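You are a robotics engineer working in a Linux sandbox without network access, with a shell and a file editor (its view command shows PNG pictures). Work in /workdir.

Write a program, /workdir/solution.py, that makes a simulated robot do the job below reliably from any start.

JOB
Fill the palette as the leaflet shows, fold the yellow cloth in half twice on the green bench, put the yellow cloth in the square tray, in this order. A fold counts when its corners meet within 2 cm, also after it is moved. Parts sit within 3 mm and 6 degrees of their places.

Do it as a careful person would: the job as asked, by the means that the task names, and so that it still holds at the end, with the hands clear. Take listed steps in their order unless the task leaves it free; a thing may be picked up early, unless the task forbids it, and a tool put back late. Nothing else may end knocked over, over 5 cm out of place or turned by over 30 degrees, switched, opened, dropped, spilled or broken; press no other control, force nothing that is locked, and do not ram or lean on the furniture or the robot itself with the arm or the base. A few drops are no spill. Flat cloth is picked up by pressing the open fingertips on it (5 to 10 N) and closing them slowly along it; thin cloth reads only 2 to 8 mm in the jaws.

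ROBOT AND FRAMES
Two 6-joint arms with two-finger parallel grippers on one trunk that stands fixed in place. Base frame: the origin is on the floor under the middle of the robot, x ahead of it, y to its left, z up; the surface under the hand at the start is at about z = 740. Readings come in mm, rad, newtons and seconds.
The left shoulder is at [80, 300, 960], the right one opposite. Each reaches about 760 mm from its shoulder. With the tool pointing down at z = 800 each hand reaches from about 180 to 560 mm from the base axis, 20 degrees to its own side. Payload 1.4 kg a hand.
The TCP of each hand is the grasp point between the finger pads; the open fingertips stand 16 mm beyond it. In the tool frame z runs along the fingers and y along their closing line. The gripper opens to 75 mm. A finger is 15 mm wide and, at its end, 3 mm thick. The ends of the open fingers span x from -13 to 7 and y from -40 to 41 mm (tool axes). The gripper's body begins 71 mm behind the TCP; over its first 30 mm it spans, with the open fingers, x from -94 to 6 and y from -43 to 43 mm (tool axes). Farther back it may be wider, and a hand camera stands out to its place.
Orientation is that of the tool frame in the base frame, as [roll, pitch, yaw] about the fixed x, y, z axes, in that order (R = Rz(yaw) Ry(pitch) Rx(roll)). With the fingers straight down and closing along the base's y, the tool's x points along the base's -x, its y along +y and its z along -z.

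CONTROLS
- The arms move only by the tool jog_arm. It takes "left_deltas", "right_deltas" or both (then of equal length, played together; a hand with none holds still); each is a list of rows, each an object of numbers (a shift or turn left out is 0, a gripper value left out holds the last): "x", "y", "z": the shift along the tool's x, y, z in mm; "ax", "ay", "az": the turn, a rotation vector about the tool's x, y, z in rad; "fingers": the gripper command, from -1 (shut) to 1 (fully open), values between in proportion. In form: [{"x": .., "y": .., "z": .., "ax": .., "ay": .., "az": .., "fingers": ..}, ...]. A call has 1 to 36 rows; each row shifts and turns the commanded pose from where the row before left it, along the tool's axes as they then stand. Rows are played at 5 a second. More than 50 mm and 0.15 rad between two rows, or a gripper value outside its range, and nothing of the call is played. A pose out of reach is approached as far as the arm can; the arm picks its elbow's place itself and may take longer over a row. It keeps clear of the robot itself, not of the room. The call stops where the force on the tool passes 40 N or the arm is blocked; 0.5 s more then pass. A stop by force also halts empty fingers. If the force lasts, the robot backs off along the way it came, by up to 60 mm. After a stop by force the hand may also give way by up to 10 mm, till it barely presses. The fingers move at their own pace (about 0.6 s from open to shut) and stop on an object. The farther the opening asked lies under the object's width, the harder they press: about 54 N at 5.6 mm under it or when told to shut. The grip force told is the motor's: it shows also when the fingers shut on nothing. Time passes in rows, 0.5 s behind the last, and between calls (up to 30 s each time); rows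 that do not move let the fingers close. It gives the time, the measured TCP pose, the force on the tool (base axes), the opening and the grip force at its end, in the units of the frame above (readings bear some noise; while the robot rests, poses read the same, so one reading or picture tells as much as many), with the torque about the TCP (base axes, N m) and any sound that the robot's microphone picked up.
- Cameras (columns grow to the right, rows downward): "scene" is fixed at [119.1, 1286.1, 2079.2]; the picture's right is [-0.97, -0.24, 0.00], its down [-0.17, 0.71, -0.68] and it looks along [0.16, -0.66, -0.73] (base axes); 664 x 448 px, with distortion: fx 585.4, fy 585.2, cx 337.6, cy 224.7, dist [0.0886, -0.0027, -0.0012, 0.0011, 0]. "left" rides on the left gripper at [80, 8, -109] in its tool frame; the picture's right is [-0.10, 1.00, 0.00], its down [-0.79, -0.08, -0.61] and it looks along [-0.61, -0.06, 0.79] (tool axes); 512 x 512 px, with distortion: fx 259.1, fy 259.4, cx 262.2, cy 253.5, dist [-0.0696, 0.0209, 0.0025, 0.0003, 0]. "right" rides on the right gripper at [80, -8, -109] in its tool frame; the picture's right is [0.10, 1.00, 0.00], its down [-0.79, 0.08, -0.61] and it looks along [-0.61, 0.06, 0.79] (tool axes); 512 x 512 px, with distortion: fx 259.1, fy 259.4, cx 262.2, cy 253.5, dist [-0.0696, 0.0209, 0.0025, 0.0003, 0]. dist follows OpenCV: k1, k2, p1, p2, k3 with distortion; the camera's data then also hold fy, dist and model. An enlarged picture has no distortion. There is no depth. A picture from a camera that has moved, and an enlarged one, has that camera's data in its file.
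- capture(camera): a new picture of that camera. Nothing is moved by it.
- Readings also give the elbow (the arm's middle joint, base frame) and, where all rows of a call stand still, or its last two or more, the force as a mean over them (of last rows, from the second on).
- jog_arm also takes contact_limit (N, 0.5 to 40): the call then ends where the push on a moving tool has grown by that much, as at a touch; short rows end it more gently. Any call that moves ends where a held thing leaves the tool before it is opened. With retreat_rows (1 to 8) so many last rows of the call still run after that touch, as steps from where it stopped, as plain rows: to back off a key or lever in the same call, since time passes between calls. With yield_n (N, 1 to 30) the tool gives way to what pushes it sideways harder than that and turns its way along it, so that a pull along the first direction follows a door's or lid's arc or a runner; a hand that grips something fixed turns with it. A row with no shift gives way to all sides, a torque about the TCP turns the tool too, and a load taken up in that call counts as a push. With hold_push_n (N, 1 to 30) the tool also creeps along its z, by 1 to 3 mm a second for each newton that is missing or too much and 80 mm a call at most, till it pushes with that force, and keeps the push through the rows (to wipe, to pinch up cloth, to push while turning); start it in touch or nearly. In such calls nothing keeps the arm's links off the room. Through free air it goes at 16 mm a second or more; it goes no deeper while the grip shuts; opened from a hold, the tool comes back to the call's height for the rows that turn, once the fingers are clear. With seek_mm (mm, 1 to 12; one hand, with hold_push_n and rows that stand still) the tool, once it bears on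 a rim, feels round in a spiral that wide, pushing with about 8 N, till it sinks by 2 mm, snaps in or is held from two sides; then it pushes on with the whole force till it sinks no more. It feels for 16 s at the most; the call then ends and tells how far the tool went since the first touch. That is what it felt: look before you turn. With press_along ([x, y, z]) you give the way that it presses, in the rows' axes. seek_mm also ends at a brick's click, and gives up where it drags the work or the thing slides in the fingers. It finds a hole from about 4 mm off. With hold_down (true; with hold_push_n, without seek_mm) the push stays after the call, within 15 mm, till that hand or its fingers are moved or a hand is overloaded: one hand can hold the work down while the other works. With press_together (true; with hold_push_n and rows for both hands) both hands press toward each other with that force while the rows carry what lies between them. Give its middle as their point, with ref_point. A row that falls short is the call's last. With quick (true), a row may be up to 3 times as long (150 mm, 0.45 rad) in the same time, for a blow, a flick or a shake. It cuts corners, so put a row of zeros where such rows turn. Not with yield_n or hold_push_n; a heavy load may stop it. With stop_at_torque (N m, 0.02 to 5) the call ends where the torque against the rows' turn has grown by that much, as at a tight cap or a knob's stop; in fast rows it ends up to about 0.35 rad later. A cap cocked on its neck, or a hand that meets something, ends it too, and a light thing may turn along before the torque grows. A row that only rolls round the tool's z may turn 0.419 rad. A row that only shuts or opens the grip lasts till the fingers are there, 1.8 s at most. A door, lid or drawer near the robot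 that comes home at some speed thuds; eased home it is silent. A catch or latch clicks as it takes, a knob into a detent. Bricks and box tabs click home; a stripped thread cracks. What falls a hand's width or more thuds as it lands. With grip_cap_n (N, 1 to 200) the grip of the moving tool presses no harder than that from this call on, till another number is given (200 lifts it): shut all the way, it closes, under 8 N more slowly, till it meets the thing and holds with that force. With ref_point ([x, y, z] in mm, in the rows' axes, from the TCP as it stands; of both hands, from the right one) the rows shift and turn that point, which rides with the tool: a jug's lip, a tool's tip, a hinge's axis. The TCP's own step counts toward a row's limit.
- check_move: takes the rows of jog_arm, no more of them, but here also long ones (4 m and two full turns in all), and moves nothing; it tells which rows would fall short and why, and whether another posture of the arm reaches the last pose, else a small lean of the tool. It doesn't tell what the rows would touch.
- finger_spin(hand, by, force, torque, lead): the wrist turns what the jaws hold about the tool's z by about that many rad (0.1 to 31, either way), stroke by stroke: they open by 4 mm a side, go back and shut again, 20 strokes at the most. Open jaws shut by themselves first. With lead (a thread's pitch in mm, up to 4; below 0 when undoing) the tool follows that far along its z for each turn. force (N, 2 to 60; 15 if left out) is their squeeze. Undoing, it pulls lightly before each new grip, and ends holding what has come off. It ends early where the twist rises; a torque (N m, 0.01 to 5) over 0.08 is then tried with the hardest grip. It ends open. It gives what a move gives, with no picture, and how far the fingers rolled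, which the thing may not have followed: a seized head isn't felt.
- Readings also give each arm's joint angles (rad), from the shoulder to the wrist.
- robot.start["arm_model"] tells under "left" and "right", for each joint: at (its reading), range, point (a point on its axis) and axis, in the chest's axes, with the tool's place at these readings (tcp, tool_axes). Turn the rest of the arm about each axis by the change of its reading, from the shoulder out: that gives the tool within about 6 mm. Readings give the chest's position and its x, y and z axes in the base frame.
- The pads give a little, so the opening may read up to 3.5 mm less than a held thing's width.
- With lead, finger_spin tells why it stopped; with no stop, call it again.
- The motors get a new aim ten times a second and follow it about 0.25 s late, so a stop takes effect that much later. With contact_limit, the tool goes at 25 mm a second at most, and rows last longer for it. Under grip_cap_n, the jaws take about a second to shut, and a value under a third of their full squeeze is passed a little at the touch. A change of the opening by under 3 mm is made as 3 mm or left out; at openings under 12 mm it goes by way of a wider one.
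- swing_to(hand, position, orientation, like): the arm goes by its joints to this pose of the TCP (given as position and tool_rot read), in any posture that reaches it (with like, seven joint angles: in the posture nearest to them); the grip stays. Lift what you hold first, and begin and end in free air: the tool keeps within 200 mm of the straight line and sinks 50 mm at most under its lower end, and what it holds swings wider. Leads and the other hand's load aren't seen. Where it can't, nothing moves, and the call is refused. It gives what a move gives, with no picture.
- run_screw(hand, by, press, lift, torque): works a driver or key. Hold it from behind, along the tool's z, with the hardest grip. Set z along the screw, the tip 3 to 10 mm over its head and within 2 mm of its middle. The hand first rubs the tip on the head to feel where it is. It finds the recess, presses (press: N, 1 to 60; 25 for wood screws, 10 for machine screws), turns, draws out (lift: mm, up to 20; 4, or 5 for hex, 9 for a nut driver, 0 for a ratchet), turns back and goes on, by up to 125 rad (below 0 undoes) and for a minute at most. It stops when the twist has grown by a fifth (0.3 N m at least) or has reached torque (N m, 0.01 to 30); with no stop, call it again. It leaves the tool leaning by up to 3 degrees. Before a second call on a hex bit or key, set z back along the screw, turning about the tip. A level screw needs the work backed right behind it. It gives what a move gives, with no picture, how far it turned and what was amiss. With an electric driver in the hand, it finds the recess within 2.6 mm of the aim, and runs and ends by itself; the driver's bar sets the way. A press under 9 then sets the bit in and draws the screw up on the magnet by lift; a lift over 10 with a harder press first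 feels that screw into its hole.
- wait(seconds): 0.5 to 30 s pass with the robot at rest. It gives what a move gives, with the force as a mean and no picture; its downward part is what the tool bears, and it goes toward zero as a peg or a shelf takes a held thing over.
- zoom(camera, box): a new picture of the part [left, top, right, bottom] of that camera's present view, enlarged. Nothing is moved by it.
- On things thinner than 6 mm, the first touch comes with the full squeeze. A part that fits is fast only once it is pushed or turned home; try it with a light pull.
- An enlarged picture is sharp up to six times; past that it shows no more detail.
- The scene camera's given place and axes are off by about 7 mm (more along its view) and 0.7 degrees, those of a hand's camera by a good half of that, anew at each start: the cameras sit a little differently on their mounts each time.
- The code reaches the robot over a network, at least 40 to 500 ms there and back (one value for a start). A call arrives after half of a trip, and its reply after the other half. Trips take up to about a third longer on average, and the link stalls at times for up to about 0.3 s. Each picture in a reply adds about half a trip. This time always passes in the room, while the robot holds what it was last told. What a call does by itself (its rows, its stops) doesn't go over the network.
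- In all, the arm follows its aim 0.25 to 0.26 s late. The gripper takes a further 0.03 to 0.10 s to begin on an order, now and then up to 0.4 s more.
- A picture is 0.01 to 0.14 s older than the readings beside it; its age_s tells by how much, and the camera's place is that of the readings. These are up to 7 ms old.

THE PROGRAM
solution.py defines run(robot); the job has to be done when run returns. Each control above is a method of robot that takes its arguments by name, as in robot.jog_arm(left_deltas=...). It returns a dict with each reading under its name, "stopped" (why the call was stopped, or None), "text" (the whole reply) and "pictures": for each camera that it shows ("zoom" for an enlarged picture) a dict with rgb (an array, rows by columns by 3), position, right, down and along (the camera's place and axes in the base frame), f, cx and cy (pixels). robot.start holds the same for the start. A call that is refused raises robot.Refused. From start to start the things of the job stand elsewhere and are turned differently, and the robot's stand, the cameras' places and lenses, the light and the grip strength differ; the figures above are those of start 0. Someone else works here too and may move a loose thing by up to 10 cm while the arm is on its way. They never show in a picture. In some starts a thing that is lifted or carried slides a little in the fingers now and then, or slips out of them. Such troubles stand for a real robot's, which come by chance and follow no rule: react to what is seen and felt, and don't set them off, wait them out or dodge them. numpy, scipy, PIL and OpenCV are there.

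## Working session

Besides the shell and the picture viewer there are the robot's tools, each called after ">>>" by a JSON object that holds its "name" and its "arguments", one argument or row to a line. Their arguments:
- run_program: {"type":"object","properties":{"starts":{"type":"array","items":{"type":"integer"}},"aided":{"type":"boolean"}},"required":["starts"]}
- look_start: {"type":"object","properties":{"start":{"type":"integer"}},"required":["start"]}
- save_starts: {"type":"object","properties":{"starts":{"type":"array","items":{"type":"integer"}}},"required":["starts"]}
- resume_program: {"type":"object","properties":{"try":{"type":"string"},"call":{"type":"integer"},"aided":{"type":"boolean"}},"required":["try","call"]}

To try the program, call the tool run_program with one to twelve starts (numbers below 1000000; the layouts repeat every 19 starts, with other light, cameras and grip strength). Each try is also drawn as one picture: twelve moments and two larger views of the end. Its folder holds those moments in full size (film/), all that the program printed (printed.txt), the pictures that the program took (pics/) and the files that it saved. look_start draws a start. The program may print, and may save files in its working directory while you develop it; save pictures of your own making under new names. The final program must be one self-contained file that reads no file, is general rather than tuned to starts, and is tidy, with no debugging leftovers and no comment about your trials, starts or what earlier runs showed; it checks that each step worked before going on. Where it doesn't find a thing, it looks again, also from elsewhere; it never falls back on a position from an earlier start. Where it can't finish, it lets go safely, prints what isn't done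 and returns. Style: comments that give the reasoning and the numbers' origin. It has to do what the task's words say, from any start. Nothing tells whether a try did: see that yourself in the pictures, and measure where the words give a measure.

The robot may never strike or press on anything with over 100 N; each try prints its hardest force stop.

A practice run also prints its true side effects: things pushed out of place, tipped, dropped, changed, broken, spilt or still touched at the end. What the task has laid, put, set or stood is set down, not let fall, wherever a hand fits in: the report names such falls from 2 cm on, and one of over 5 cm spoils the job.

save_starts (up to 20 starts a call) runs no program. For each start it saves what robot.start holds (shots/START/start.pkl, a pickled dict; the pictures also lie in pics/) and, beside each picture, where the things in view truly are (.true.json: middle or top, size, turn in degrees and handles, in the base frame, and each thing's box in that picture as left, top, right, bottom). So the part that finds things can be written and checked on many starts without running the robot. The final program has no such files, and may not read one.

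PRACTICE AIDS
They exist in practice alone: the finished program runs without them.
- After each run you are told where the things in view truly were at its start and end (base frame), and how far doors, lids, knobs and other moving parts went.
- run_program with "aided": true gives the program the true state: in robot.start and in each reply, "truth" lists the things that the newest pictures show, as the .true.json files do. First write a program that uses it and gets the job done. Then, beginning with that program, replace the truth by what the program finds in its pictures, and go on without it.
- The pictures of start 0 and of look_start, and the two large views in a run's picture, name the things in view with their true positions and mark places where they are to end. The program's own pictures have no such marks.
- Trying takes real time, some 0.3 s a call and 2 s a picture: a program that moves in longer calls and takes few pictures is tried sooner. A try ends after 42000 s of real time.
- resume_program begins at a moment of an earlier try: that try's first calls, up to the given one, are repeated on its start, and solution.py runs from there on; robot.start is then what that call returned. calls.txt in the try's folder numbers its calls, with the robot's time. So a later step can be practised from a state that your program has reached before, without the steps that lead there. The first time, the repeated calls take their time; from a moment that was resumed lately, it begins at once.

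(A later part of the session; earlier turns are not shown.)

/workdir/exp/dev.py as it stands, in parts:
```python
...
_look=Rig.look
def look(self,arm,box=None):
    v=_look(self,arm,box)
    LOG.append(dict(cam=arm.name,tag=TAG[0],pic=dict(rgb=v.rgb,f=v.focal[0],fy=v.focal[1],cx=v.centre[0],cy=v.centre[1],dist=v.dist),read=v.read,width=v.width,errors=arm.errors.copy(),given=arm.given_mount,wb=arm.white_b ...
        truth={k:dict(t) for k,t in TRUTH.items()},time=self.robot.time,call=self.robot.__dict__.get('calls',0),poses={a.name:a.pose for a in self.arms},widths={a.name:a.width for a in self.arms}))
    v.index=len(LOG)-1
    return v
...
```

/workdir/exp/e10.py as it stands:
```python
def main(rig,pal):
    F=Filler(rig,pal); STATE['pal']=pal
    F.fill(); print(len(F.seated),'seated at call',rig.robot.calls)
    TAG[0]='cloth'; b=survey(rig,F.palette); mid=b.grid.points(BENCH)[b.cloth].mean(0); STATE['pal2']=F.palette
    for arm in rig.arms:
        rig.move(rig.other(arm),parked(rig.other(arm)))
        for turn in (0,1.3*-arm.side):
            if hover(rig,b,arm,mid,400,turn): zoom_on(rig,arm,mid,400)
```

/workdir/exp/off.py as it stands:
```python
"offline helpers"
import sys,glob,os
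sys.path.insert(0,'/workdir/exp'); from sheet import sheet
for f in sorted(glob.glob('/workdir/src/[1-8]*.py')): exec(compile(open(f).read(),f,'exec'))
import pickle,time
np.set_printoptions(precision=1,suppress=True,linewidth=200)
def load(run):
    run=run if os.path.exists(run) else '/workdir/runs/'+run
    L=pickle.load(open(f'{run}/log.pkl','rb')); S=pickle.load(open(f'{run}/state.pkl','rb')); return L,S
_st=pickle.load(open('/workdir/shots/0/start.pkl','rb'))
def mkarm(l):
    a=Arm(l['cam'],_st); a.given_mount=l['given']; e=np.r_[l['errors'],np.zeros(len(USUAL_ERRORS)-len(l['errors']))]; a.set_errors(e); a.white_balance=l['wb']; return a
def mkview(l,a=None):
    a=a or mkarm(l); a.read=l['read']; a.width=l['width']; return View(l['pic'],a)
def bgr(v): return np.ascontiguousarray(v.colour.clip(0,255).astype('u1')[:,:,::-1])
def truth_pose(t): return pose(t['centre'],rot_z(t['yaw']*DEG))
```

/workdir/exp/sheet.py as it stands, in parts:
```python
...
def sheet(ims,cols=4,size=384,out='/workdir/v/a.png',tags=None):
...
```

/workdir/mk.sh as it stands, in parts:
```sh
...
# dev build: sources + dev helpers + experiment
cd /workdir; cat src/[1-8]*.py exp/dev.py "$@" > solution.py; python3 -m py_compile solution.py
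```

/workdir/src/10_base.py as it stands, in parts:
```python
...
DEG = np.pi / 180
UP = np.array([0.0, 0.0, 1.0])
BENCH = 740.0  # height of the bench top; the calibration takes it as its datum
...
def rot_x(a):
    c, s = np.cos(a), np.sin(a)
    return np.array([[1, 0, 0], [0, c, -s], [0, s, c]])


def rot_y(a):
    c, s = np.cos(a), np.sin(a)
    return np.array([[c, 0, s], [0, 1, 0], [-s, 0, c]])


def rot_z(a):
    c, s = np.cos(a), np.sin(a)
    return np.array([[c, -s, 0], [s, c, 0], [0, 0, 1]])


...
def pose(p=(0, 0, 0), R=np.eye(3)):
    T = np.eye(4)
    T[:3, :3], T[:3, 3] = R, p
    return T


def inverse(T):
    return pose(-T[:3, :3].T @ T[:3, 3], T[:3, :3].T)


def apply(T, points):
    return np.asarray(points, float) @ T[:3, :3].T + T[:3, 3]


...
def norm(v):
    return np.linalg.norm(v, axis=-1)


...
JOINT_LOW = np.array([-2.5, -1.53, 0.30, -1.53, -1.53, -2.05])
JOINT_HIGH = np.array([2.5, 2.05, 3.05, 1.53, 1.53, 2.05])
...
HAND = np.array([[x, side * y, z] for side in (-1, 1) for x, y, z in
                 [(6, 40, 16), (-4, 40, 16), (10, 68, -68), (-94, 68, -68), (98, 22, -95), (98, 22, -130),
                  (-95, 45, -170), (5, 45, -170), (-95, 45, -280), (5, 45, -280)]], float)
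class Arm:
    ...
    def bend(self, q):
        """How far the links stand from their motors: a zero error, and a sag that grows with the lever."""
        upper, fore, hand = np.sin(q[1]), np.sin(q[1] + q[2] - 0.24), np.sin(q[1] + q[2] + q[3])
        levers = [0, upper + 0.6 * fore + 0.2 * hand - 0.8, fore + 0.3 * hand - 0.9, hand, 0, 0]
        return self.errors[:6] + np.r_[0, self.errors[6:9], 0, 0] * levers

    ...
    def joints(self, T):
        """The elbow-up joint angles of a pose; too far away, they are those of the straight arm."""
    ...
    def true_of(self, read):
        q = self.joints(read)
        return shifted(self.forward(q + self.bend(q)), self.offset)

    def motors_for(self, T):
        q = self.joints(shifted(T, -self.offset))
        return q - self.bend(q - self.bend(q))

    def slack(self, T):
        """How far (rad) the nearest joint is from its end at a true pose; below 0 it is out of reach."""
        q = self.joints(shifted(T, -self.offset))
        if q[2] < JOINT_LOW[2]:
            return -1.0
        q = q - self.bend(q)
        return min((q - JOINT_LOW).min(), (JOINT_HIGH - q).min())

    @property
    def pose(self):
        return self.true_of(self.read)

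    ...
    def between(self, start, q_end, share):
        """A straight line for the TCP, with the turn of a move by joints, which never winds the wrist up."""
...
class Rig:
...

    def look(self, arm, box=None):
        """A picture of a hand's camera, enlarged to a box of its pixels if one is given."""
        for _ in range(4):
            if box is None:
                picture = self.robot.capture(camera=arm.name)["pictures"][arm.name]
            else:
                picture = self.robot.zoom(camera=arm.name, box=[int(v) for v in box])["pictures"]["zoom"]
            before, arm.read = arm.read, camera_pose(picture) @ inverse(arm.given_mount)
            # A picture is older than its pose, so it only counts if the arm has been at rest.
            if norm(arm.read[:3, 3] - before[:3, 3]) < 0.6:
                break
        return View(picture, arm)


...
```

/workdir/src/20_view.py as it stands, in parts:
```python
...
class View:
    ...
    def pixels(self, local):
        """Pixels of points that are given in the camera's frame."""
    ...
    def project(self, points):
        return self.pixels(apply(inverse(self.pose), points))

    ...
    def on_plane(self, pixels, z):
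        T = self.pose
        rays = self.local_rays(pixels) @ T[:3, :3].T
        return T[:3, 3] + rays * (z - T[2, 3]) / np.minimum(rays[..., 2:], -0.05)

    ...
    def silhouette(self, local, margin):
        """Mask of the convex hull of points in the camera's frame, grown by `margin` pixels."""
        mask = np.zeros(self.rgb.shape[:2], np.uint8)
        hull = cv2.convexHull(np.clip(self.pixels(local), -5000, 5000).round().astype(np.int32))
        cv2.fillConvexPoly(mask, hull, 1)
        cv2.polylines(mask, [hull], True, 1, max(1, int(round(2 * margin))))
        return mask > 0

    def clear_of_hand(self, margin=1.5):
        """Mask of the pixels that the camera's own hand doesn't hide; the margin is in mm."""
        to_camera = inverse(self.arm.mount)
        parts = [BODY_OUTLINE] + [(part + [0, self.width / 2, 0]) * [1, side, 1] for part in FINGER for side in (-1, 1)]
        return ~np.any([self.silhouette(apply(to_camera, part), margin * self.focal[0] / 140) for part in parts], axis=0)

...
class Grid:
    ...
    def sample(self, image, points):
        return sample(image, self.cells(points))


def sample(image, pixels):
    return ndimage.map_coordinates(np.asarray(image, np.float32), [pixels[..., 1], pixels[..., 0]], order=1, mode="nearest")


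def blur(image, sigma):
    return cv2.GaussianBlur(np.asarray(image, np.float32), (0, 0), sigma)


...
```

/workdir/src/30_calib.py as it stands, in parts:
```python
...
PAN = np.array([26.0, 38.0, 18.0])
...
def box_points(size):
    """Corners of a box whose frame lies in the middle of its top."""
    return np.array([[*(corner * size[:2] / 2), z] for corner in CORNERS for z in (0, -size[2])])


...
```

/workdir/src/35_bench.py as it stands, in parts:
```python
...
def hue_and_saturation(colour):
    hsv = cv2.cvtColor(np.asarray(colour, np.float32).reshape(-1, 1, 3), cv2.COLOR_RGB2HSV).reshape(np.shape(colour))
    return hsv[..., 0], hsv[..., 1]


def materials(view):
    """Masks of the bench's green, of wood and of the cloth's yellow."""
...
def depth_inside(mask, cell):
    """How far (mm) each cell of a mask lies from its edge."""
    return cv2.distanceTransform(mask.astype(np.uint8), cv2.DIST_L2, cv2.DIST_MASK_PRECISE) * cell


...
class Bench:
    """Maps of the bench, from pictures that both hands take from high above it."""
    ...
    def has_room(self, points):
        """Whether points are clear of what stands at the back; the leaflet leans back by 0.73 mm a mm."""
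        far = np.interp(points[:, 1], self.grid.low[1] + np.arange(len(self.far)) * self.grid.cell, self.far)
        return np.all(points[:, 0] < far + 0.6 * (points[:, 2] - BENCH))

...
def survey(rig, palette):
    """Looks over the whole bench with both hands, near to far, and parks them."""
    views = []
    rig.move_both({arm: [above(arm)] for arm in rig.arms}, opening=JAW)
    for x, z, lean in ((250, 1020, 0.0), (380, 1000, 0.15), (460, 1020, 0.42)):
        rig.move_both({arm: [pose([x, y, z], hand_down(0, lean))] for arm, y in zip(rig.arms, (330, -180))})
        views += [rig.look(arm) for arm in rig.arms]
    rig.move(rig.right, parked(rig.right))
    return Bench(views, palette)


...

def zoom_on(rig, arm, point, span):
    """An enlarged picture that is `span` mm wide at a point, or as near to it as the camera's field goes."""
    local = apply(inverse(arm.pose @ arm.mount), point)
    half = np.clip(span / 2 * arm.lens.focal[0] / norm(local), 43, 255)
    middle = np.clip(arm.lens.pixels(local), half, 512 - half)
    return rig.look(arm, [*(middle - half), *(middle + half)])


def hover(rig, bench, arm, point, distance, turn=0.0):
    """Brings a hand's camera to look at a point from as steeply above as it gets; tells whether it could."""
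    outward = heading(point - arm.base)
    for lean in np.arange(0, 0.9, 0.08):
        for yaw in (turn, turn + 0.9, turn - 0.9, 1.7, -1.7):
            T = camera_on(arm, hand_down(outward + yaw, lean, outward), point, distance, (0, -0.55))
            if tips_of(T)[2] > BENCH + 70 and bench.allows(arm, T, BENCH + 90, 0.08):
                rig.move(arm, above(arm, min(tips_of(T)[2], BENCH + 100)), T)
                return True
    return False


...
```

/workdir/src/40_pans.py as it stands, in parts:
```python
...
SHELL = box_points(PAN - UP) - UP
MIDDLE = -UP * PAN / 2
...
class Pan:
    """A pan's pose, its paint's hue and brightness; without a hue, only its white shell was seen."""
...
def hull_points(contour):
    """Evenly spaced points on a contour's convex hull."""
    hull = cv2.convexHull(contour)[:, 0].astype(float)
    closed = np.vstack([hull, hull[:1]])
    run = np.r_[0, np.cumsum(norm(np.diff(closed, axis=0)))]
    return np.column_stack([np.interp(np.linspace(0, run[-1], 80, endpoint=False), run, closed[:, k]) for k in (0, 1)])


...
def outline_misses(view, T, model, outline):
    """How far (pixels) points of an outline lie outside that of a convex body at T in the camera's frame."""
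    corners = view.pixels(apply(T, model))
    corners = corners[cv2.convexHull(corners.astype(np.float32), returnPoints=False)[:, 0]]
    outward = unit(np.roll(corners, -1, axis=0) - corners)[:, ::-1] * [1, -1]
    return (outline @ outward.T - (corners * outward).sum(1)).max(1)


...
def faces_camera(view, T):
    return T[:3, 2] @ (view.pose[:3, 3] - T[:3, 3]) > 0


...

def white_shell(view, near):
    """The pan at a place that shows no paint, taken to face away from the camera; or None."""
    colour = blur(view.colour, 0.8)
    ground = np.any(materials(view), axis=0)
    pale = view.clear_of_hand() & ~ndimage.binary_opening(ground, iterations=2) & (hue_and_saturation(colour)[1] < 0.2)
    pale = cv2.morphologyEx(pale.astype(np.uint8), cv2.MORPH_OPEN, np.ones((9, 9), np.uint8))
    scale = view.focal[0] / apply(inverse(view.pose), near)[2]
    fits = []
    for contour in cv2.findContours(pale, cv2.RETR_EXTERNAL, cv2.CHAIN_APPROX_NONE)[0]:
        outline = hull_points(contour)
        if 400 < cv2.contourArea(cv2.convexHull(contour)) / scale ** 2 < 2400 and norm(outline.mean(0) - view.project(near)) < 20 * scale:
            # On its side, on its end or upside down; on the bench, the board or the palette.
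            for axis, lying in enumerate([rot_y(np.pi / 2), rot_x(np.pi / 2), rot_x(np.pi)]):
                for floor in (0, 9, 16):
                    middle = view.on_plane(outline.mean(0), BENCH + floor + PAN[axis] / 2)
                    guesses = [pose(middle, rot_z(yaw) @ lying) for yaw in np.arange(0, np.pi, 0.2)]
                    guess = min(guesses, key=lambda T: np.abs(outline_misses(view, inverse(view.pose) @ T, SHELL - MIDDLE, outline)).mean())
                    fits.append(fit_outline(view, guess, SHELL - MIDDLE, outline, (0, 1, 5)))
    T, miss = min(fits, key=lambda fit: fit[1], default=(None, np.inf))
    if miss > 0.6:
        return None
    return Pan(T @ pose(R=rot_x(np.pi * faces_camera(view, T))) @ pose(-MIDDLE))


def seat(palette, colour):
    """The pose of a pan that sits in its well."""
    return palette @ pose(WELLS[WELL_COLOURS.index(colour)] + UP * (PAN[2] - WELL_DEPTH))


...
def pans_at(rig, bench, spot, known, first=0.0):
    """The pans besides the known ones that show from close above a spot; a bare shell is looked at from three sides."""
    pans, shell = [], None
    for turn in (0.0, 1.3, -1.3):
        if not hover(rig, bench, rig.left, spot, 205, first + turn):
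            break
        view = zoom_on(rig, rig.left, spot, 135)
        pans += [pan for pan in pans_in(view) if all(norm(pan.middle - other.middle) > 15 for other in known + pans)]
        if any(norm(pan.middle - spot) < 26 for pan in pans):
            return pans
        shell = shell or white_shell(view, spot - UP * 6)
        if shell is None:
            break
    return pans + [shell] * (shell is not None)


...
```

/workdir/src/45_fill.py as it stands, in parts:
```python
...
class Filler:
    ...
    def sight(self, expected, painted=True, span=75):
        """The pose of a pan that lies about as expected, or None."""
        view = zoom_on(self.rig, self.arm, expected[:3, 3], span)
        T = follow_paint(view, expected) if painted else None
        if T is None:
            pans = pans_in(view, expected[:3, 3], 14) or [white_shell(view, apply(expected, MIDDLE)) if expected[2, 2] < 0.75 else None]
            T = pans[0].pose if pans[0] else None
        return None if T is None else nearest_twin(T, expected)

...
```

View /workdir/v/a.png

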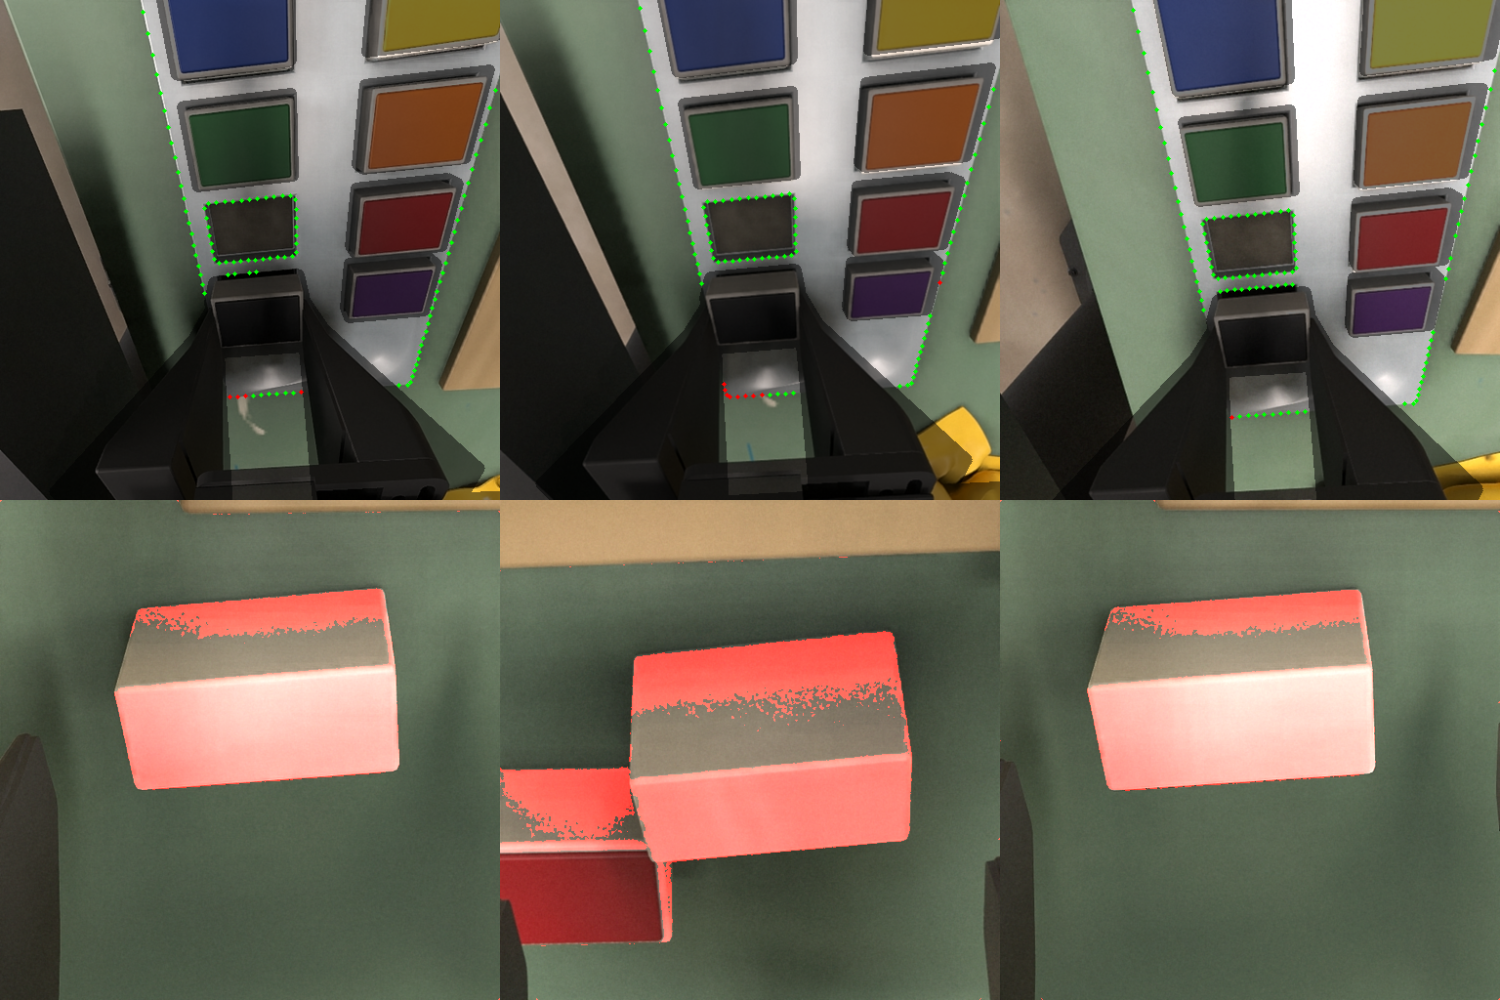

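```bash
cd /workdir; for s in 2 10 5; do echo == $s; cat runs/017_start$s/notes.txt | grep -v '  down' | cut -c1-150 | head -$([ $s = 5 ] && echo 0 || echo 34); done; grep -v '  down' runs/017_start5/notes.txt | grep -v '^   ' | tail -14 | cut -c1-150; sed -n '72,77p;110,114p' runs/017_start10/calls.txt | cut -c1-250
```

```text
== 2
stock 8 177.7 87 
   red/red [ 0.1  4.5 -0.2] 1/0 0.94 
   orange/brown [-0.7  5.5 -1.1] 31/29 0.53 
   black/black [-0.2 -0.5  0.2] 1/0 0.46 
   blue/blue [1.1 2.  0. ] 1/0 0.89 
   yellow/yellow [ 0.5  3.8 -0.2] 1/0 1.05 
   purple/purple [-0.5  4.5 -0.4] 1/0 0.80 
   green/green [-0.1  1.1 -0. ] 1/0 0.75 
   orange/orange [-0.4 -0.   0.4] 1/0 1.10
place orange [396.6 215.  749.4] axis 1 lean 0 t 177.7 call 87
place yellow [577.5 386.8 748.8] axis 1 lean 14 t 200.0 call 108
TROUBLE a pan isn't where it was 112 37
stock 7 247.2 151 
   black/orange [-9.9 29.8 25.5] 9/0 0.37 
   black/orange [-18.5 -58.5  28.1] 10/0 0.34 
   red/red [ 0.3  4.3 -0.6] 0/0 0.94 
   yellow/yellow [0.2 4.4 0.2] 1/0 1.13 
   orange/brown [ 0.   5.2 -0.7] 31/29 0.53 
   purple/purple [-0.1  3.  -0.3] 0/0 0.73 
   blue/blue [ 0.9  1.4 -0.2] 1/0 0.90
shift yellow [577.2 387.4 749.2] to [298. 558. 740.] axis 0 up 1.0 1.0 lean 14 14 call 151
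shift yellow [299.2 561.2 751. ] to [286. 567. 740.] axis 0 up 1.0 1.0 lean 1 0 call 169
shift yellow [286.3 569.  751.2] to [286. 567. 740.] axis 0 up 1.0 1.0 lean 1 0 call 183
shift yellow [285.9 567.7 751.1] to [286. 567. 740.] axis 0 up 1.0 1.0 lean 1 0 call 198
shift yellow [286.7 569.5 751.4] to [286. 567. 740.] axis 0 up 1.0 1.0 lean 1 0 call 214
shift yellow [286.9 568.1 751.3] to [286. 567. 740.] axis 0 up 1.0 1.0 lean 1 0 call 229
shift yellow [286.2 568.5 751.2] to [286. 567. 740.] axis 0 up 1.0 1.0 lean 1 0 call 244
shift yellow [286.6 568.4 751.3] to [286. 567. 740.] axis 0 up 1.0 1.0 lean 1 0 call 258
shift yellow [285.1 568.5 751.3] to [286. 567. 740.] axis 0 up 1.0 1.0 lean 1 0 call 275
shift yellow [286.5 569.5 751.3] to [286. 567. 740.] axis 0 up 1.0 1.0 lean 1 0 call 290
shift yellow [285.6 567.7 751.3] to [286. 567. 740.] axis 0 up 1.0 1.0 lean 1 0 call 308
shift yellow [287.4 568.2 750.9] to [286. 567. 740.] axis 0 up 1.0 1.0 lean 1 0 call 322
shift yellow [288.3 570.9 751.5] to [286. 567. 740.] axis 0 up 1.0 1.0 lean 1 0 call 338
shift yellow [286.4 568.9 750.9] to [286. 567. 740.] axis 0 up 1.0 1.0 lean 1 0 call 355
== 10
  call 75 jog_arm stopped in row 32 (left hand): the arm was blocked; the commanded pose is now the measured one [('stopped in row 32 (left hand)', 't
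TROUBLE stopped in row 32 (left hand): the arm was blocked; the commanded pose is now the measured one 75 24
  call 112 jog_arm stopped in row 32 (left hand): the arm was blocked; the commanded pose is now the measured one [('stopped in row 32 (left hand)', '
TROUBLE stopped in row 32 (left hand): the arm was blocked; the commanded pose is now the measured one 112 38
stock 7 285.1 209 
   None/yellow [11.2  4.2  0. ] 90/90 0.00 
   blue/blue [ 4.9  1.1 -1.4] 1/0 0.81 
   orange/brown [ 1.   3.5 -2.4] 18/18 0.60 
   purple/purple [23.6  0.7 14. ] 4/0 0.59 
   orange/orange [ 6.  -0.7  1.1] 0/0 1.09 
   black/black [ 5.1  1.8 -0.6] 2/0 0.42 
   green/green [ 3.6  0.8 -1. ] 0/0 0.69
aside right [517. -21. 740.] [-82.1 -57.2   0. ]
stock 7 403.8 295 
   None/yellow [5.6 2.9 0. ] 90/90 0.00 
   blue/blue [ 3.3  1.5 -2. ] 1/0 0.79 
   orange/brown [ 0.8  3.2 -2.2] 18/18 0.61 
   purple/purple [ 2.3  1.7 -2.6] 2/0 0.70 
   orange/orange [ 2.8  1.3 -1.3] 0/0 1.06 
   black/black [ 4.7  2.2 -0.8] 2/0 0.42 
   green/green [ 2.6  1.1 -1.4] 0/0 0.68
aside right [418. -84. 740.] [129.9  -4.3   0. ]
stock 8 491.9 360 
   red/red [ 3.6  0.2 -1.8] 1/0 0.92 
   None/yellow [3.  0.7 0. ] 90/90 0.00 
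   blue/blue [ 3.4 -0.5 -0.9] 1/0 0.87 
   orange/brown [ 2.   1.3 -1.3] 18/18 0.63 
   purple/purple [ 3.5  1.1 -1.1] 2/0 0.69 
   orange/orange [ 2.4  0.3 -1.3] 1/0 1.04 
   black/black [ 2.8  0.1 -2. ] 0/0 0.41 
   green/green [ 2.3 -0.9 -1. ] 1/0 0.73
place orange [449.4 168.3 747.7] axis 1 lean 0 t 491.9 call 360
shift None [616.  333.7 753. ] to [352. 492. 740.] axis 1 up 0.0 0.0 lean 20 20 call 389
TROUBLE a pan isn't where it was 394 114
== 5
TROUBLE a pose is out of reach 345 98
stock 1 543.9 394 
aside right [478.  48. 740.] [  66.6 -111.7    0. ]
stock 1 617.9 441 
aside right [430.  -6. 740.] [ 92.1 -91.7   0. ]
stock 1 682.5 481 
TROUBLE the black pan is missing 481 141
stock 1 723.7 516 
aside right [517. -99. 740.] [   4.9 -129.9    0. ]
stock 1 782.0 552 
aside right [ 541. -219.  740.] [ 51.2 -85.9   0. ]
stock 1 847.4 584 
TROUBLE the black pan is missing 584 173
stock 1 886.8 617 
72 128.2 s zoom
73 128.4 s zoom
74 128.6 s zoom
75 136.4 s jog_arm
76 137.3 s jog_arm
77 138.3 s jog_arm
110 164.6 s zoom
111 164.8 s zoom
112 172.6 s jog_arm
113 173.4 s jog_arm
114 174.5 s jog_arm
```

```bash
cd /workdir; python3 - <<'E'
exec(open('exp/off.py').read())
ims=[];tags=[]
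for s,ids in ((2,[36,37,38,39,40,41]),(10,[14,15,16,17,18,19,20,21,22,23,24,25])):
    L,S=load(f'017_start{s}')
    for i in ids:
        ims.append(L[i]['pic']['rgb'][:,:,::-1]); tags.append(f's{s} {i} {L[i]["tag"]} c{L[i]["call"]}')
        if s==10: T=L[i]['poses'][L[i]['cam']]; print(i,L[i]['call'],T[:3,3],mkarm(L[i]).joints(L[i]['read']), L[i]['poses']['right'][:3,3])
sheet(ims,6,270,tags=tags)
E
grep -n "blocked" -A3 runs/017_start10/printed.txt | head; ls runs/017_start10 runs/017_start10/film
```

```text
14 45 [311.  115.  937.1] [ 0.9  0.3  1.8  0.3 -0.2  1. ] [311.  115.  937.1]
15 49 [ 250.3  331.8 1020.1] [ 0.1 -0.1  1.7  1.5 -0.   0. ] [ 250.7 -181.6 1019. ]
16 50 [ 251.1 -181.7 1018.8] [ 0.4 -0.   1.7  1.5 -0.   0.5] [ 251.1 -181.7 1018.8]
17 53 [ 375.6  329.5 1003.3] [ 0.1  0.3  1.4  1.4 -0.  -0. ] [ 380.3 -181.   997.9]
18 54 [ 380.7 -180.7  998.1] [0.3 0.3 1.4 1.3 0.  0.4] [ 380.7 -180.7  998.1]
19 57 [ 456.6  329.9 1020.3] [ 0.1  0.3  1.3  1.2  0.  -0. ] [ 460.9 -181.6 1019.8]
20 59 [ 461.6 -182.  1019.7] [0.3 0.4 1.2 1.2 0.1 0.3] [ 461.6 -182.  1019.7]
21 65 [611.2 340.1 823. ] [ 0.2  1.3  0.4  1.3  0.  -1.6] [ 229.5 -520.3 1000.1]
22 70 [596.9 377.1 857.1] [ 0.2  1.2  0.5  1.3  0.  -1.6] [ 229.5 -520.4 1000.2]
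23 74 [590.8 377.6 836.7] [ 0.2  1.3  0.4  1.4  0.  -1.6] [ 229.6 -520.4 1000.2]
24 79 [403.5 316.1 900.2] [ 0.   0.6  1.5  1.2 -0.  -0.1] [ 229.7 -520.5 1000.2]
25 82 [401.9 345.  892.5] [ 0.1  0.5  1.5  1.2 -0.  -0.1] [ 229.8 -520.4 1000.2]
1:EXC GiveUp('stopped in row 25 (left hand): the arm was blocked; the commanded pose is now the measured one') [('main', 1510), ('fill', 1432)]
2-real 3303 856.5
runs/017_start10:
cal.pkl
calls.txt
film
film.png
log.pkl
notes.txt
pics
printed.txt
solution.py
state.pkl

runs/017_start10/film:
00_0s.png
01_41s.png
02_71s.png
03_112s.png
04_144s.png
05_209s.png
06_262s.png
07_373s.png
08_476s.png
09_653s.png
10_767s.png
11_857s.png
```

View /workdir/v/a.png

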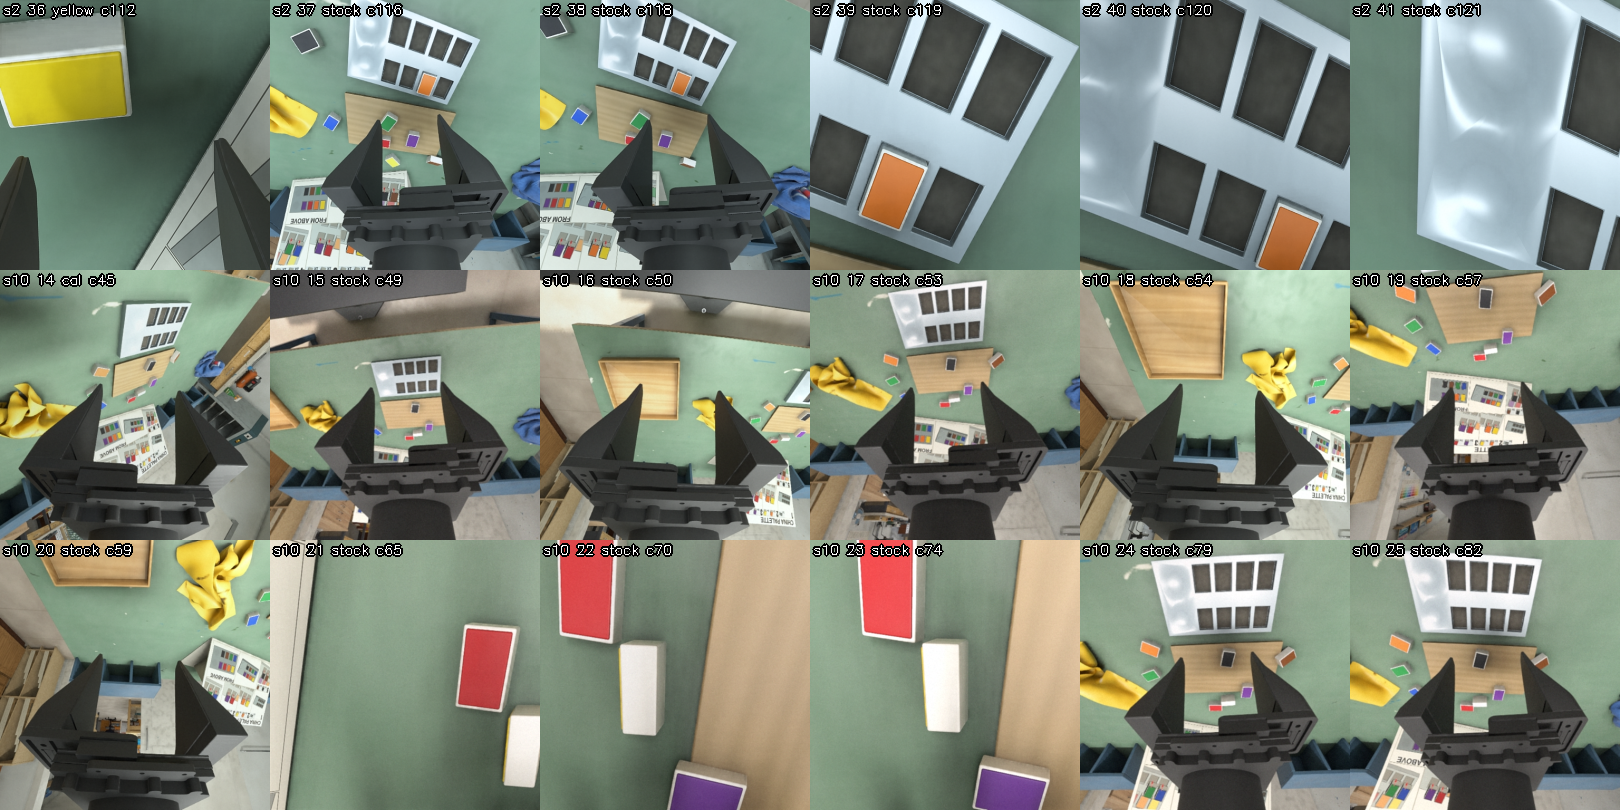

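```bash
cd /workdir; grep -n -B12 "out of reach" runs/017_start5/notes.txt | cut -c1-150 | head -16; grep -v '^   \|  down' runs/017_start8/notes.txt | cut -c1-140 | tail -22; python3 - <<'E'
exec(open('exp/off.py').read())
L,S=load('017_start10')
vs=[mkview(l) for l in L[15:21]]; b=Bench(vs,S['pal']); arm=mkarm(L[23]); arm.read=arm.aim=L[23]['read']
print('far',b.far[(np.array([200,300,380,450])+600)//3], [ (k,t['centre']) for k,t in L[23]['truth'].items() if 'leaf' in k])
class R:
    def move(s,arm,*p): s.p=p
r=R()
for turn in (0,1.3,-1.3):
    hover(r,b,arm,np.array([600,372,760.]),205,turn); print(turn,r.p[1][:3,3],arm.joints(r.p[1]))
q=arm.motors_for(r.p[1])
for sh in np.linspace(0,1,6):
    T=arm.true_of(arm.between(arm.aim,q,sh)); P=apply(T,HAND); print(sh,b.has_room(P[HAND[:,2]<0]),P[P[:,0].argmax()])
L,S=load('017_start5')
for i in range(93,99): print(i,L[i]['call'],L[i]['tag'],L[i]['poses']['left'][:3,3],mkarm(L[i]).joints(L[i]['read']))
E
```

```text
27-place green [382.4 416.6 756.6] axis 1 lean 0 t 343.7 call 234
28-  down [1. 1.] held [-0.6  0.1  5.8] [-0.   2.   1.6] 1.3 [ 0.  -4.7 12.5]
29-place blue [447.9 192.4 746.9] axis 1 lean 0 t 368.0 call 254
30-  down [ 1. -1.] held [1.  0.2 5.3] [-0.2 -0.4  3.3] 2.2 [-1.2  1.3  6.6]
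31-place black [358.3 353.1 756.7] axis 1 lean 0 t 393.7 call 275
32-TROUBLE the palette isn't where it was 289 79
33-stock 2 445.7 322 
34-   orange/brown [ 1.1  5.4 -1.2] 21/20 0.55 
35-   black/black [ 2.5  2.6 -1.4] 2/0 0.40
36-place black [357.5 350.6 756.6] axis 1 lean 0 t 445.7 call 322
37-  down [1. 1.] held [0.5 0.2 7.5] [-0.3  2.1 -0. ] 1.2 [ 0.6 -0.8  5.7]
38-place brown [423.1 515.4 753.8] axis 1 lean 0 t 467.2 call 342
39:TROUBLE a pose is out of reach 345 98
stock 8 165.7 79 
place orange [346.6 114.  748.3] axis 1 lean 0 t 165.7 call 79
place yellow [450.7 101.  749.4] axis 1 lean 0 t 196.0 call 102
place purple [446.7 318.7 756.6] axis 1 lean 0 t 233.1 call 128
place red [504.2 120.5 746.8] axis 1 lean 0 t 262.5 call 151
  call 161 jog_arm stopped in row 5 (left hand): the held thing left the tool; the commanded pose is now the measured one [('stopped in row 
TROUBLE stopped in row 5 (left hand): the held thing left the tool; the commanded pose is now the measured one 161 46
stock 5 334.0 197 
TROUBLE the red pan is missing 197 62
stock 5 385.8 233 
TROUBLE the red pan is missing 233 78
stock 4 471.4 289 
aside right [400. -33. 740.] [124.8 -36.3   0. ]
stock 5 548.9 330 
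shift None [498.1 141.6 753. ] to [337.  87. 740.] axis 1 up 0.0 0.89 lean 29 34 call 330
place red [354.4  90.  747.8] axis 1 lean 0 t 577.7 call 347
place green [409.  244.7 756.8] axis 1 lean 0 t 618.7 call 378
place blue [558.6 245.6 746.4] axis 1 lean 0 t 648.4 call 399
place black [373.3 187.1 756.7] axis 1 lean 0 t 682.2 call 420
place brown [427.  413.  753.9] axis 1 lean 0 t 713.4 call 444
far [700. 733. 757. 778.] [('palette leaflet', [845.0, 265.0, 873.0])]
0 [579.7 417.  848.4] [ 0.3  1.   0.9  1.1  0.  -1.5]
1.3 [579.7 417.  848.4] [ 0.3  1.   0.9  1.1  0.  -1.5]
-1.3 [572.2 333.7 849.5] [-0.   1.   0.9  1.3  0.   2.1]
0.0 True [650.3 380.2 912.9]
0.2 True [656.8 399.4 914.6]
0.4 True [634.  314.  914.2]
0.6000000000000001 True [648.2 375.6 915.4]
0.8 True [646.6 284.1 916.4]
1.0 True [638.3 409.4 944.5]
93 333 black [219.5 316.2 796.7] [-0.2 -0.1  2.7  0.5 -0.   1.4]
94 334 black [219.5 316.2 796.7] [-0.2 -0.1  2.7  0.5 -0.   1.4]
95 341 black [222.4 314.1 799.7] [-0.2 -0.1  2.7  0.5 -0.1  1.3]
96 342 black [222.4 314.1 799.7] [-0.2 -0.1  2.7  0.5 -0.1  1.3]
97 345 brown [424.5 530.5 796.5] [0.6 1.2 0.8 1.4 0.2 0.7]
98 349 stock [292.3 338.7 906.1] [ 0.1  0.1  2.   1.  -0.  -0.1]
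```

```bash
cd /workdir; grep -l blocked runs/*/notes.txt runs/*/printed.txt 2>/dev/null; grep -n "blocked" runs/017_start10/notes.txt | cut -c1-100; python3 - <<'E'
exec(open('exp/off.py').read())
print([j.get('range') for j in _st['arm_model']['left']['joints']] if 'joints' in _st['arm_model']['left'] else _st['arm_model']['left'])
L,S=load('017_start10')
print(L[23]['errors'][:6]/DEG)
import re
calls=[int(m) for m in re.findall(r'  call (\d+) jog_arm stopped in row \d+ \(left hand\): the arm was blocked',open('runs/017_start10/notes.txt').read())]
for c in calls:
    i=max(k for k,l in enumerate(L) if l['call']<c); print(c,i,L[i]['call'],L[i]['poses']['left'][:3,3],mkarm(L[i]).joints(L[i]['read']))
L,S=load('017_start8')
ids=[i for i,l in enumerate(L) if l['cam']=='left' and l['pic']['f']>300 and 46<=i<78]
print(ids)
sheet([L[i]['pic']['rgb'][:,:,::-1] for i in ids[:12]],6,260,tags=ids)
E
```

```text
runs/017_start10/notes.txt
runs/017_start10/printed.txt
1:  call 75 jog_arm stopped in row 32 (left hand): the arm was blocked; the commanded pose is now th
2:TROUBLE stopped in row 32 (left hand): the arm was blocked; the commanded pose is now the measured
3:  call 112 jog_arm stopped in row 32 (left hand): the arm was blocked; the commanded pose is now t
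4:TROUBLE stopped in row 32 (left hand): the arm was blocked; the commanded pose is now the measured
37:  call 432 jog_arm stopped in row 31 (left hand): the arm was blocked; the commanded pose is now 
38:TROUBLE stopped in row 31 (left hand): the arm was blocked; the commanded pose is now the measure
39:  call 472 jog_arm stopped in row 32 (left hand): the arm was blocked; the commanded pose is now 
40:TROUBLE stopped in row 32 (left hand): the arm was blocked; the commanded pose is now the measure
41:  call 512 jog_arm stopped in row 32 (left hand): the arm was blocked; the commanded pose is now 
42:TROUBLE stopped in row 32 (left hand): the arm was blocked; the commanded pose is now the measure
43:  call 551 jog_arm stopped in row 31 (left hand): the arm was blocked; the commanded pose is now 
44:TROUBLE stopped in row 31 (left hand): the arm was blocked; the commanded pose is now the measure
52:  call 675 jog_arm stopped in row 25 (left hand): the arm was blocked; the commanded pose is now 
53:TROUBLE stopped in row 25 (left hand): the arm was blocked; the commanded pose is now the measure
{'at': [0.01553, -0.10018, 0.0, 1.85371, 1.3905, 1.56451, 0.01518], 'range': [[-2.58309, 3.01942], [-1.53589, 2.05949], [0.0, 0.0], [0.03491, 3.05433], [-1.53589, 1.53589], [0.03491, 3.10669], [-2.05949, 2.05949]], 'point': [[60.0, 300.0, -40.9], [80.0, 299.7, 0.0], [80.0, 299.7, 0.0], [53.6, 300.1, 262.7], [305.4, 296.2, 277.2], [344.7, 295.6, 203.1], [305.1, 296.0, 167.9]], 'axis': [[0.0, 0.0, -1.0], [0.0155, 0.9999, 0.0], [0.0, 0.0, 0.0], [0.0155, 0.9999, 0.0], [0.0155, 0.9999, 0.0], [0.9999, -0.0155, -0.0024], [0.0025, 0.0063, 1.0]], 'slides': [False, False, False, False, False, False, False], 'tcp': [260.8, 295.2, 37.0], 'tool_axes': [[-1.0, 0.0002, 0.0025], [0.0002, 1.0, -0.0063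], [-0.0025, -0.0063, -1.0]]}
[ 0.7  0.  -0.  -3.8  0.8  6. ]
75 23 74 [590.8 377.6 836.7] [ 0.2  1.3  0.4  1.4  0.  -1.6]
112 37 111 [596.6 378.1 849.3] [ 0.2  1.2  0.5  1.3  0.  -1.6]
432 127 431 [586.7 375.3 834.3] [ 0.2  1.2  0.5  1.4  0.  -1.6]
472 141 471 [591.5 377.2 835. ] [ 0.2  1.3  0.4  1.4  0.  -1.6]
512 155 511 [589.6 376.7 832.5] [ 0.2  1.3  0.4  1.4  0.  -1.6]
551 169 550 [594.4 378.5 847.8] [ 0.2  1.2  0.5  1.3  0.  -1.6]
675 206 674 [538.4 690.3 821.6] [ 0.6  1.4  0.3  1.  -0.1  1.4]
[48, 49, 50, 57, 58, 59, 60, 61, 64, 65, 66, 73, 74, 75, 76, 77]
```

View /workdir/v/a.png

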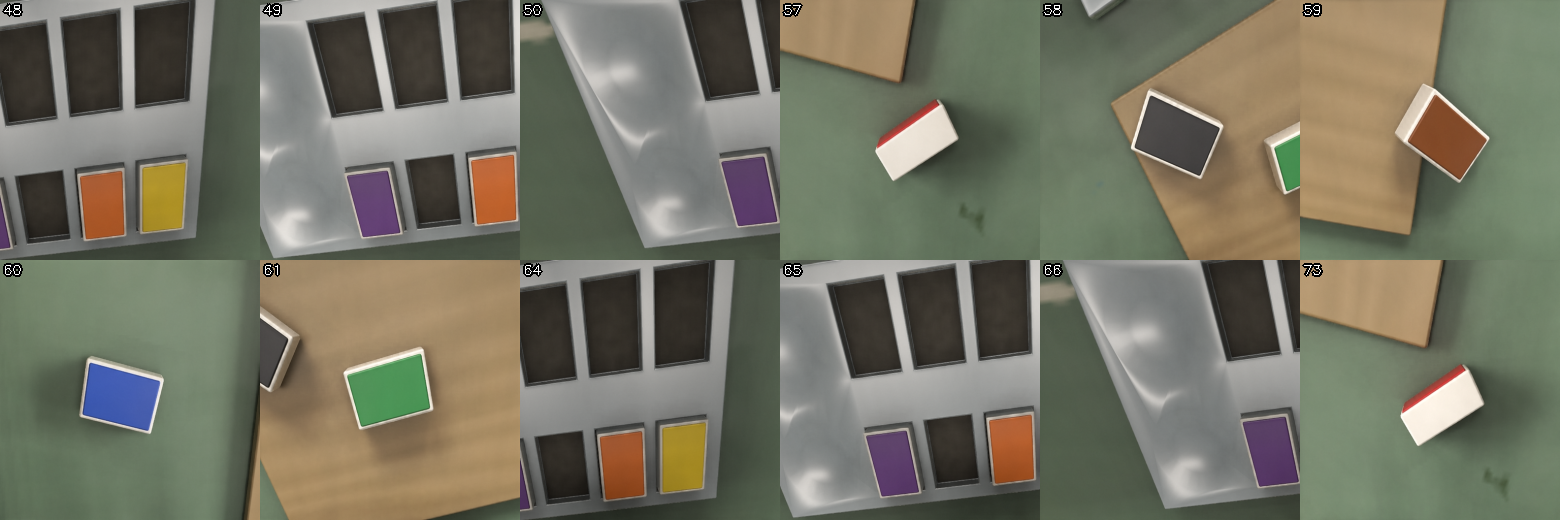

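```bash
cd /workdir; python3 - <<'E'
def sub(f,a,b):
    s=open(f).read(); assert s.count(a)==1,(f,a,s.count(a)); open(f,'w').write(s.replace(a,b))
f='src/10_base.py'
sub(f,"""        q = q - self.bend(q)
        return min((q - JOINT_LOW).min(), (JOINT_HIGH - q).min())
""","""        both = np.array([q, q - self.bend(q)])  # the links have their stops, the motors their ranges
        return min((both - JOINT_LOW).min(), (JOINT_HIGH - both).min())
""")
sub(f,'''    def look(self, arm, box=None):
        """A picture of a hand's camera, enlarged to a box of its pixels if one is given."""
        for _ in range(4):
            if box is None:
                picture = self.robot.capture(camera=arm.name)["pictures"][arm.name]
            else:
                picture = self.robot.zoom(camera=arm.name, box=[int(v) for v in box])["pictures"]["zoom"]
''','''    def look(self, arm, point=None, span=None):
        """A picture of a hand's camera; with a point, enlarged so that it is `span` mm wide there."""
        for _ in range(5):
            if point is None:
                picture = self.robot.capture(camera=arm.name)["pictures"][arm.name]
            else:
                local = apply(inverse(arm.pose @ arm.mount), point)
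                half = np.clip(span / 2 * arm.lens.focal[0] / norm(local), 43, 255)
                middle = np.clip(arm.lens.pixels(local), half, 512 - half)
                box = [int(v) for v in (*(middle - half), *(middle + half))]
                picture = self.robot.zoom(camera=arm.name, box=box)["pictures"]["zoom"]
''')
f='src/35_bench.py'
s=open(f).read(); i=s.index('def zoom_on'); j=s.index('def hover'); open(f,'w').write(s[:i]+s[j:])
import glob,re
for f in glob.glob('src/*.py')+['exp/e10.py','exp/cl.py']:
    s=open(f).read(); s=s.replace('zoom_on(self.rig, ','self.rig.look(').replace('zoom_on(rig, ','rig.look(').replace('zoom_on(rig,','rig.look('); open(f,'w').write(s)
sub('exp/dev.py',"def look(self,arm,box=None):\n    v=_look(self,arm,box)","def look(self,arm,*a):\n    v=_look(self,arm,*a)")
f='src/40_pans.py'
s=open(f).read(); i=s.index('def white_shell'); j=s.index('def seat(')
s=s[:i]+'''def white_shell(view, near, others):
    """The pan at a place that shows little or no paint, taken to face away from the camera; or None."""
    scale = view.focal[0] / apply(inverse(view.pose), near)[2]
    pale = hue_and_saturation(blur(view.colour, 0.8))[1] < 0.25
    hidden = ~view.clear_of_hand()
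    for other in others:
        if norm(other.middle - near) < 80:
            hidden |= view.silhouette(apply(inverse(view.pose) @ other.pose, box_points(PAN)), 1.5 * scale)
    body = ~hidden & ~ndimage.binary_opening(np.any(materials(view), axis=0), iterations=2)
    body = cv2.morphologyEx(body.astype(np.uint8), cv2.MORPH_OPEN, np.ones((9, 9), np.uint8))
    in_the_open, fits = depth_inside(~hidden, 1 / scale) > 2, []
    for contour in cv2.findContours(body, cv2.RETR_EXTERNAL, cv2.CHAIN_APPROX_NONE)[0]:
        outline = hull_points(contour)
        centre, outline = outline.mean(0), outline[sample(in_the_open, outline) > 0.5]
        area = cv2.drawContours(np.zeros_like(body), [cv2.convexHull(contour)], 0, 1, -1) > 0
        if 400 < area.sum() / scale ** 2 < 2400 and pale[area].mean() > 0.4 and norm(centre - view.project(near)) < 20 * scale and len(outline) > 40:
            # On its side, on its end or upside down; on the bench, the board or the palette.
            for axis, lying in enumerate([rot_y(np.pi / 2), rot_x(np.pi / 2), rot_x(np.pi)]):
                for floor in (0, 9, 16):
                    middle = view.on_plane(centre, BENCH + floor + PAN[axis] / 2)
                    guesses = [pose(middle, rot_z(yaw) @ lying) for yaw in np.arange(0, np.pi, 0.2)]
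                    guess = min(guesses, key=lambda T: np.abs(outline_misses(view, inverse(view.pose) @ T, SHELL - MIDDLE, outline)).mean())
                    fits.append(fit_outline(view, guess, SHELL - MIDDLE, outline, (0, 1, 5)))
    T, miss = min(fits, key=lambda fit: fit[1], default=(None, np.inf))
    if miss > 0.8:
        return None
    return Pan(T @ pose(R=rot_x(np.pi * faces_camera(view, T))) @ pose(-MIDDLE))


'''+s[j:]
open(f,'w').write(s)
sub(f,"white_shell(view, spot - UP * 6)","white_shell(view, spot - UP * 6, known + pans)")
E
cat > exp/an21.py <<'E'
exec(open('/workdir/exp/off.py').read())
_fo=fit_outline; last=[]
def fit_outline(*a):
    r=_fo(*a); last.append(r[1]); return r
for s,ids,name in ((3,[60,77,92],'brown'),(10,[22,23,113],'yellow'),(8,[57,73],'red')):
  L,S=load(f'017_start{s}')
  for i in ids:
    l=L[i]; v=mkview(l); tr=l['truth']; c=np.array(tr[[k for k in tr if k.startswith(name) and 'paint' in k][0]]['centre'])+[1,2,0]
    others=[Pan(truth_pose(t)@pose([3,0.5,7])) for k,t in tr.items() if 'paint' in k and not k.startswith(name)]
    last.clear(); p=white_shell(v,c,others); print(s,i,None if p is None else (p.middle-c,p.standing),np.round(min(last,default=9),2))
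E
python3 exp/an21.py
```

```text
3 60 (array([2.9, 6.7, 0. ]), 0) 0.19
3 77 (array([3.4, 4.8, 0. ]), 0) 0.19
3 92 (array([4.1, 5. , 0. ]), 0) 0.16
10 22 (array([12.1,  3. ,  0. ]), 0) 0.23
10 23 (array([ 3.4, -0.4,  0. ]), 0) 0.27
10 113 None 0.96
8 57 (array([ 2. , -1.8,  0. ]), 0) 0.51
8 73 (array([ 1.4, -1.7,  0. ]), 0) 0.51
```

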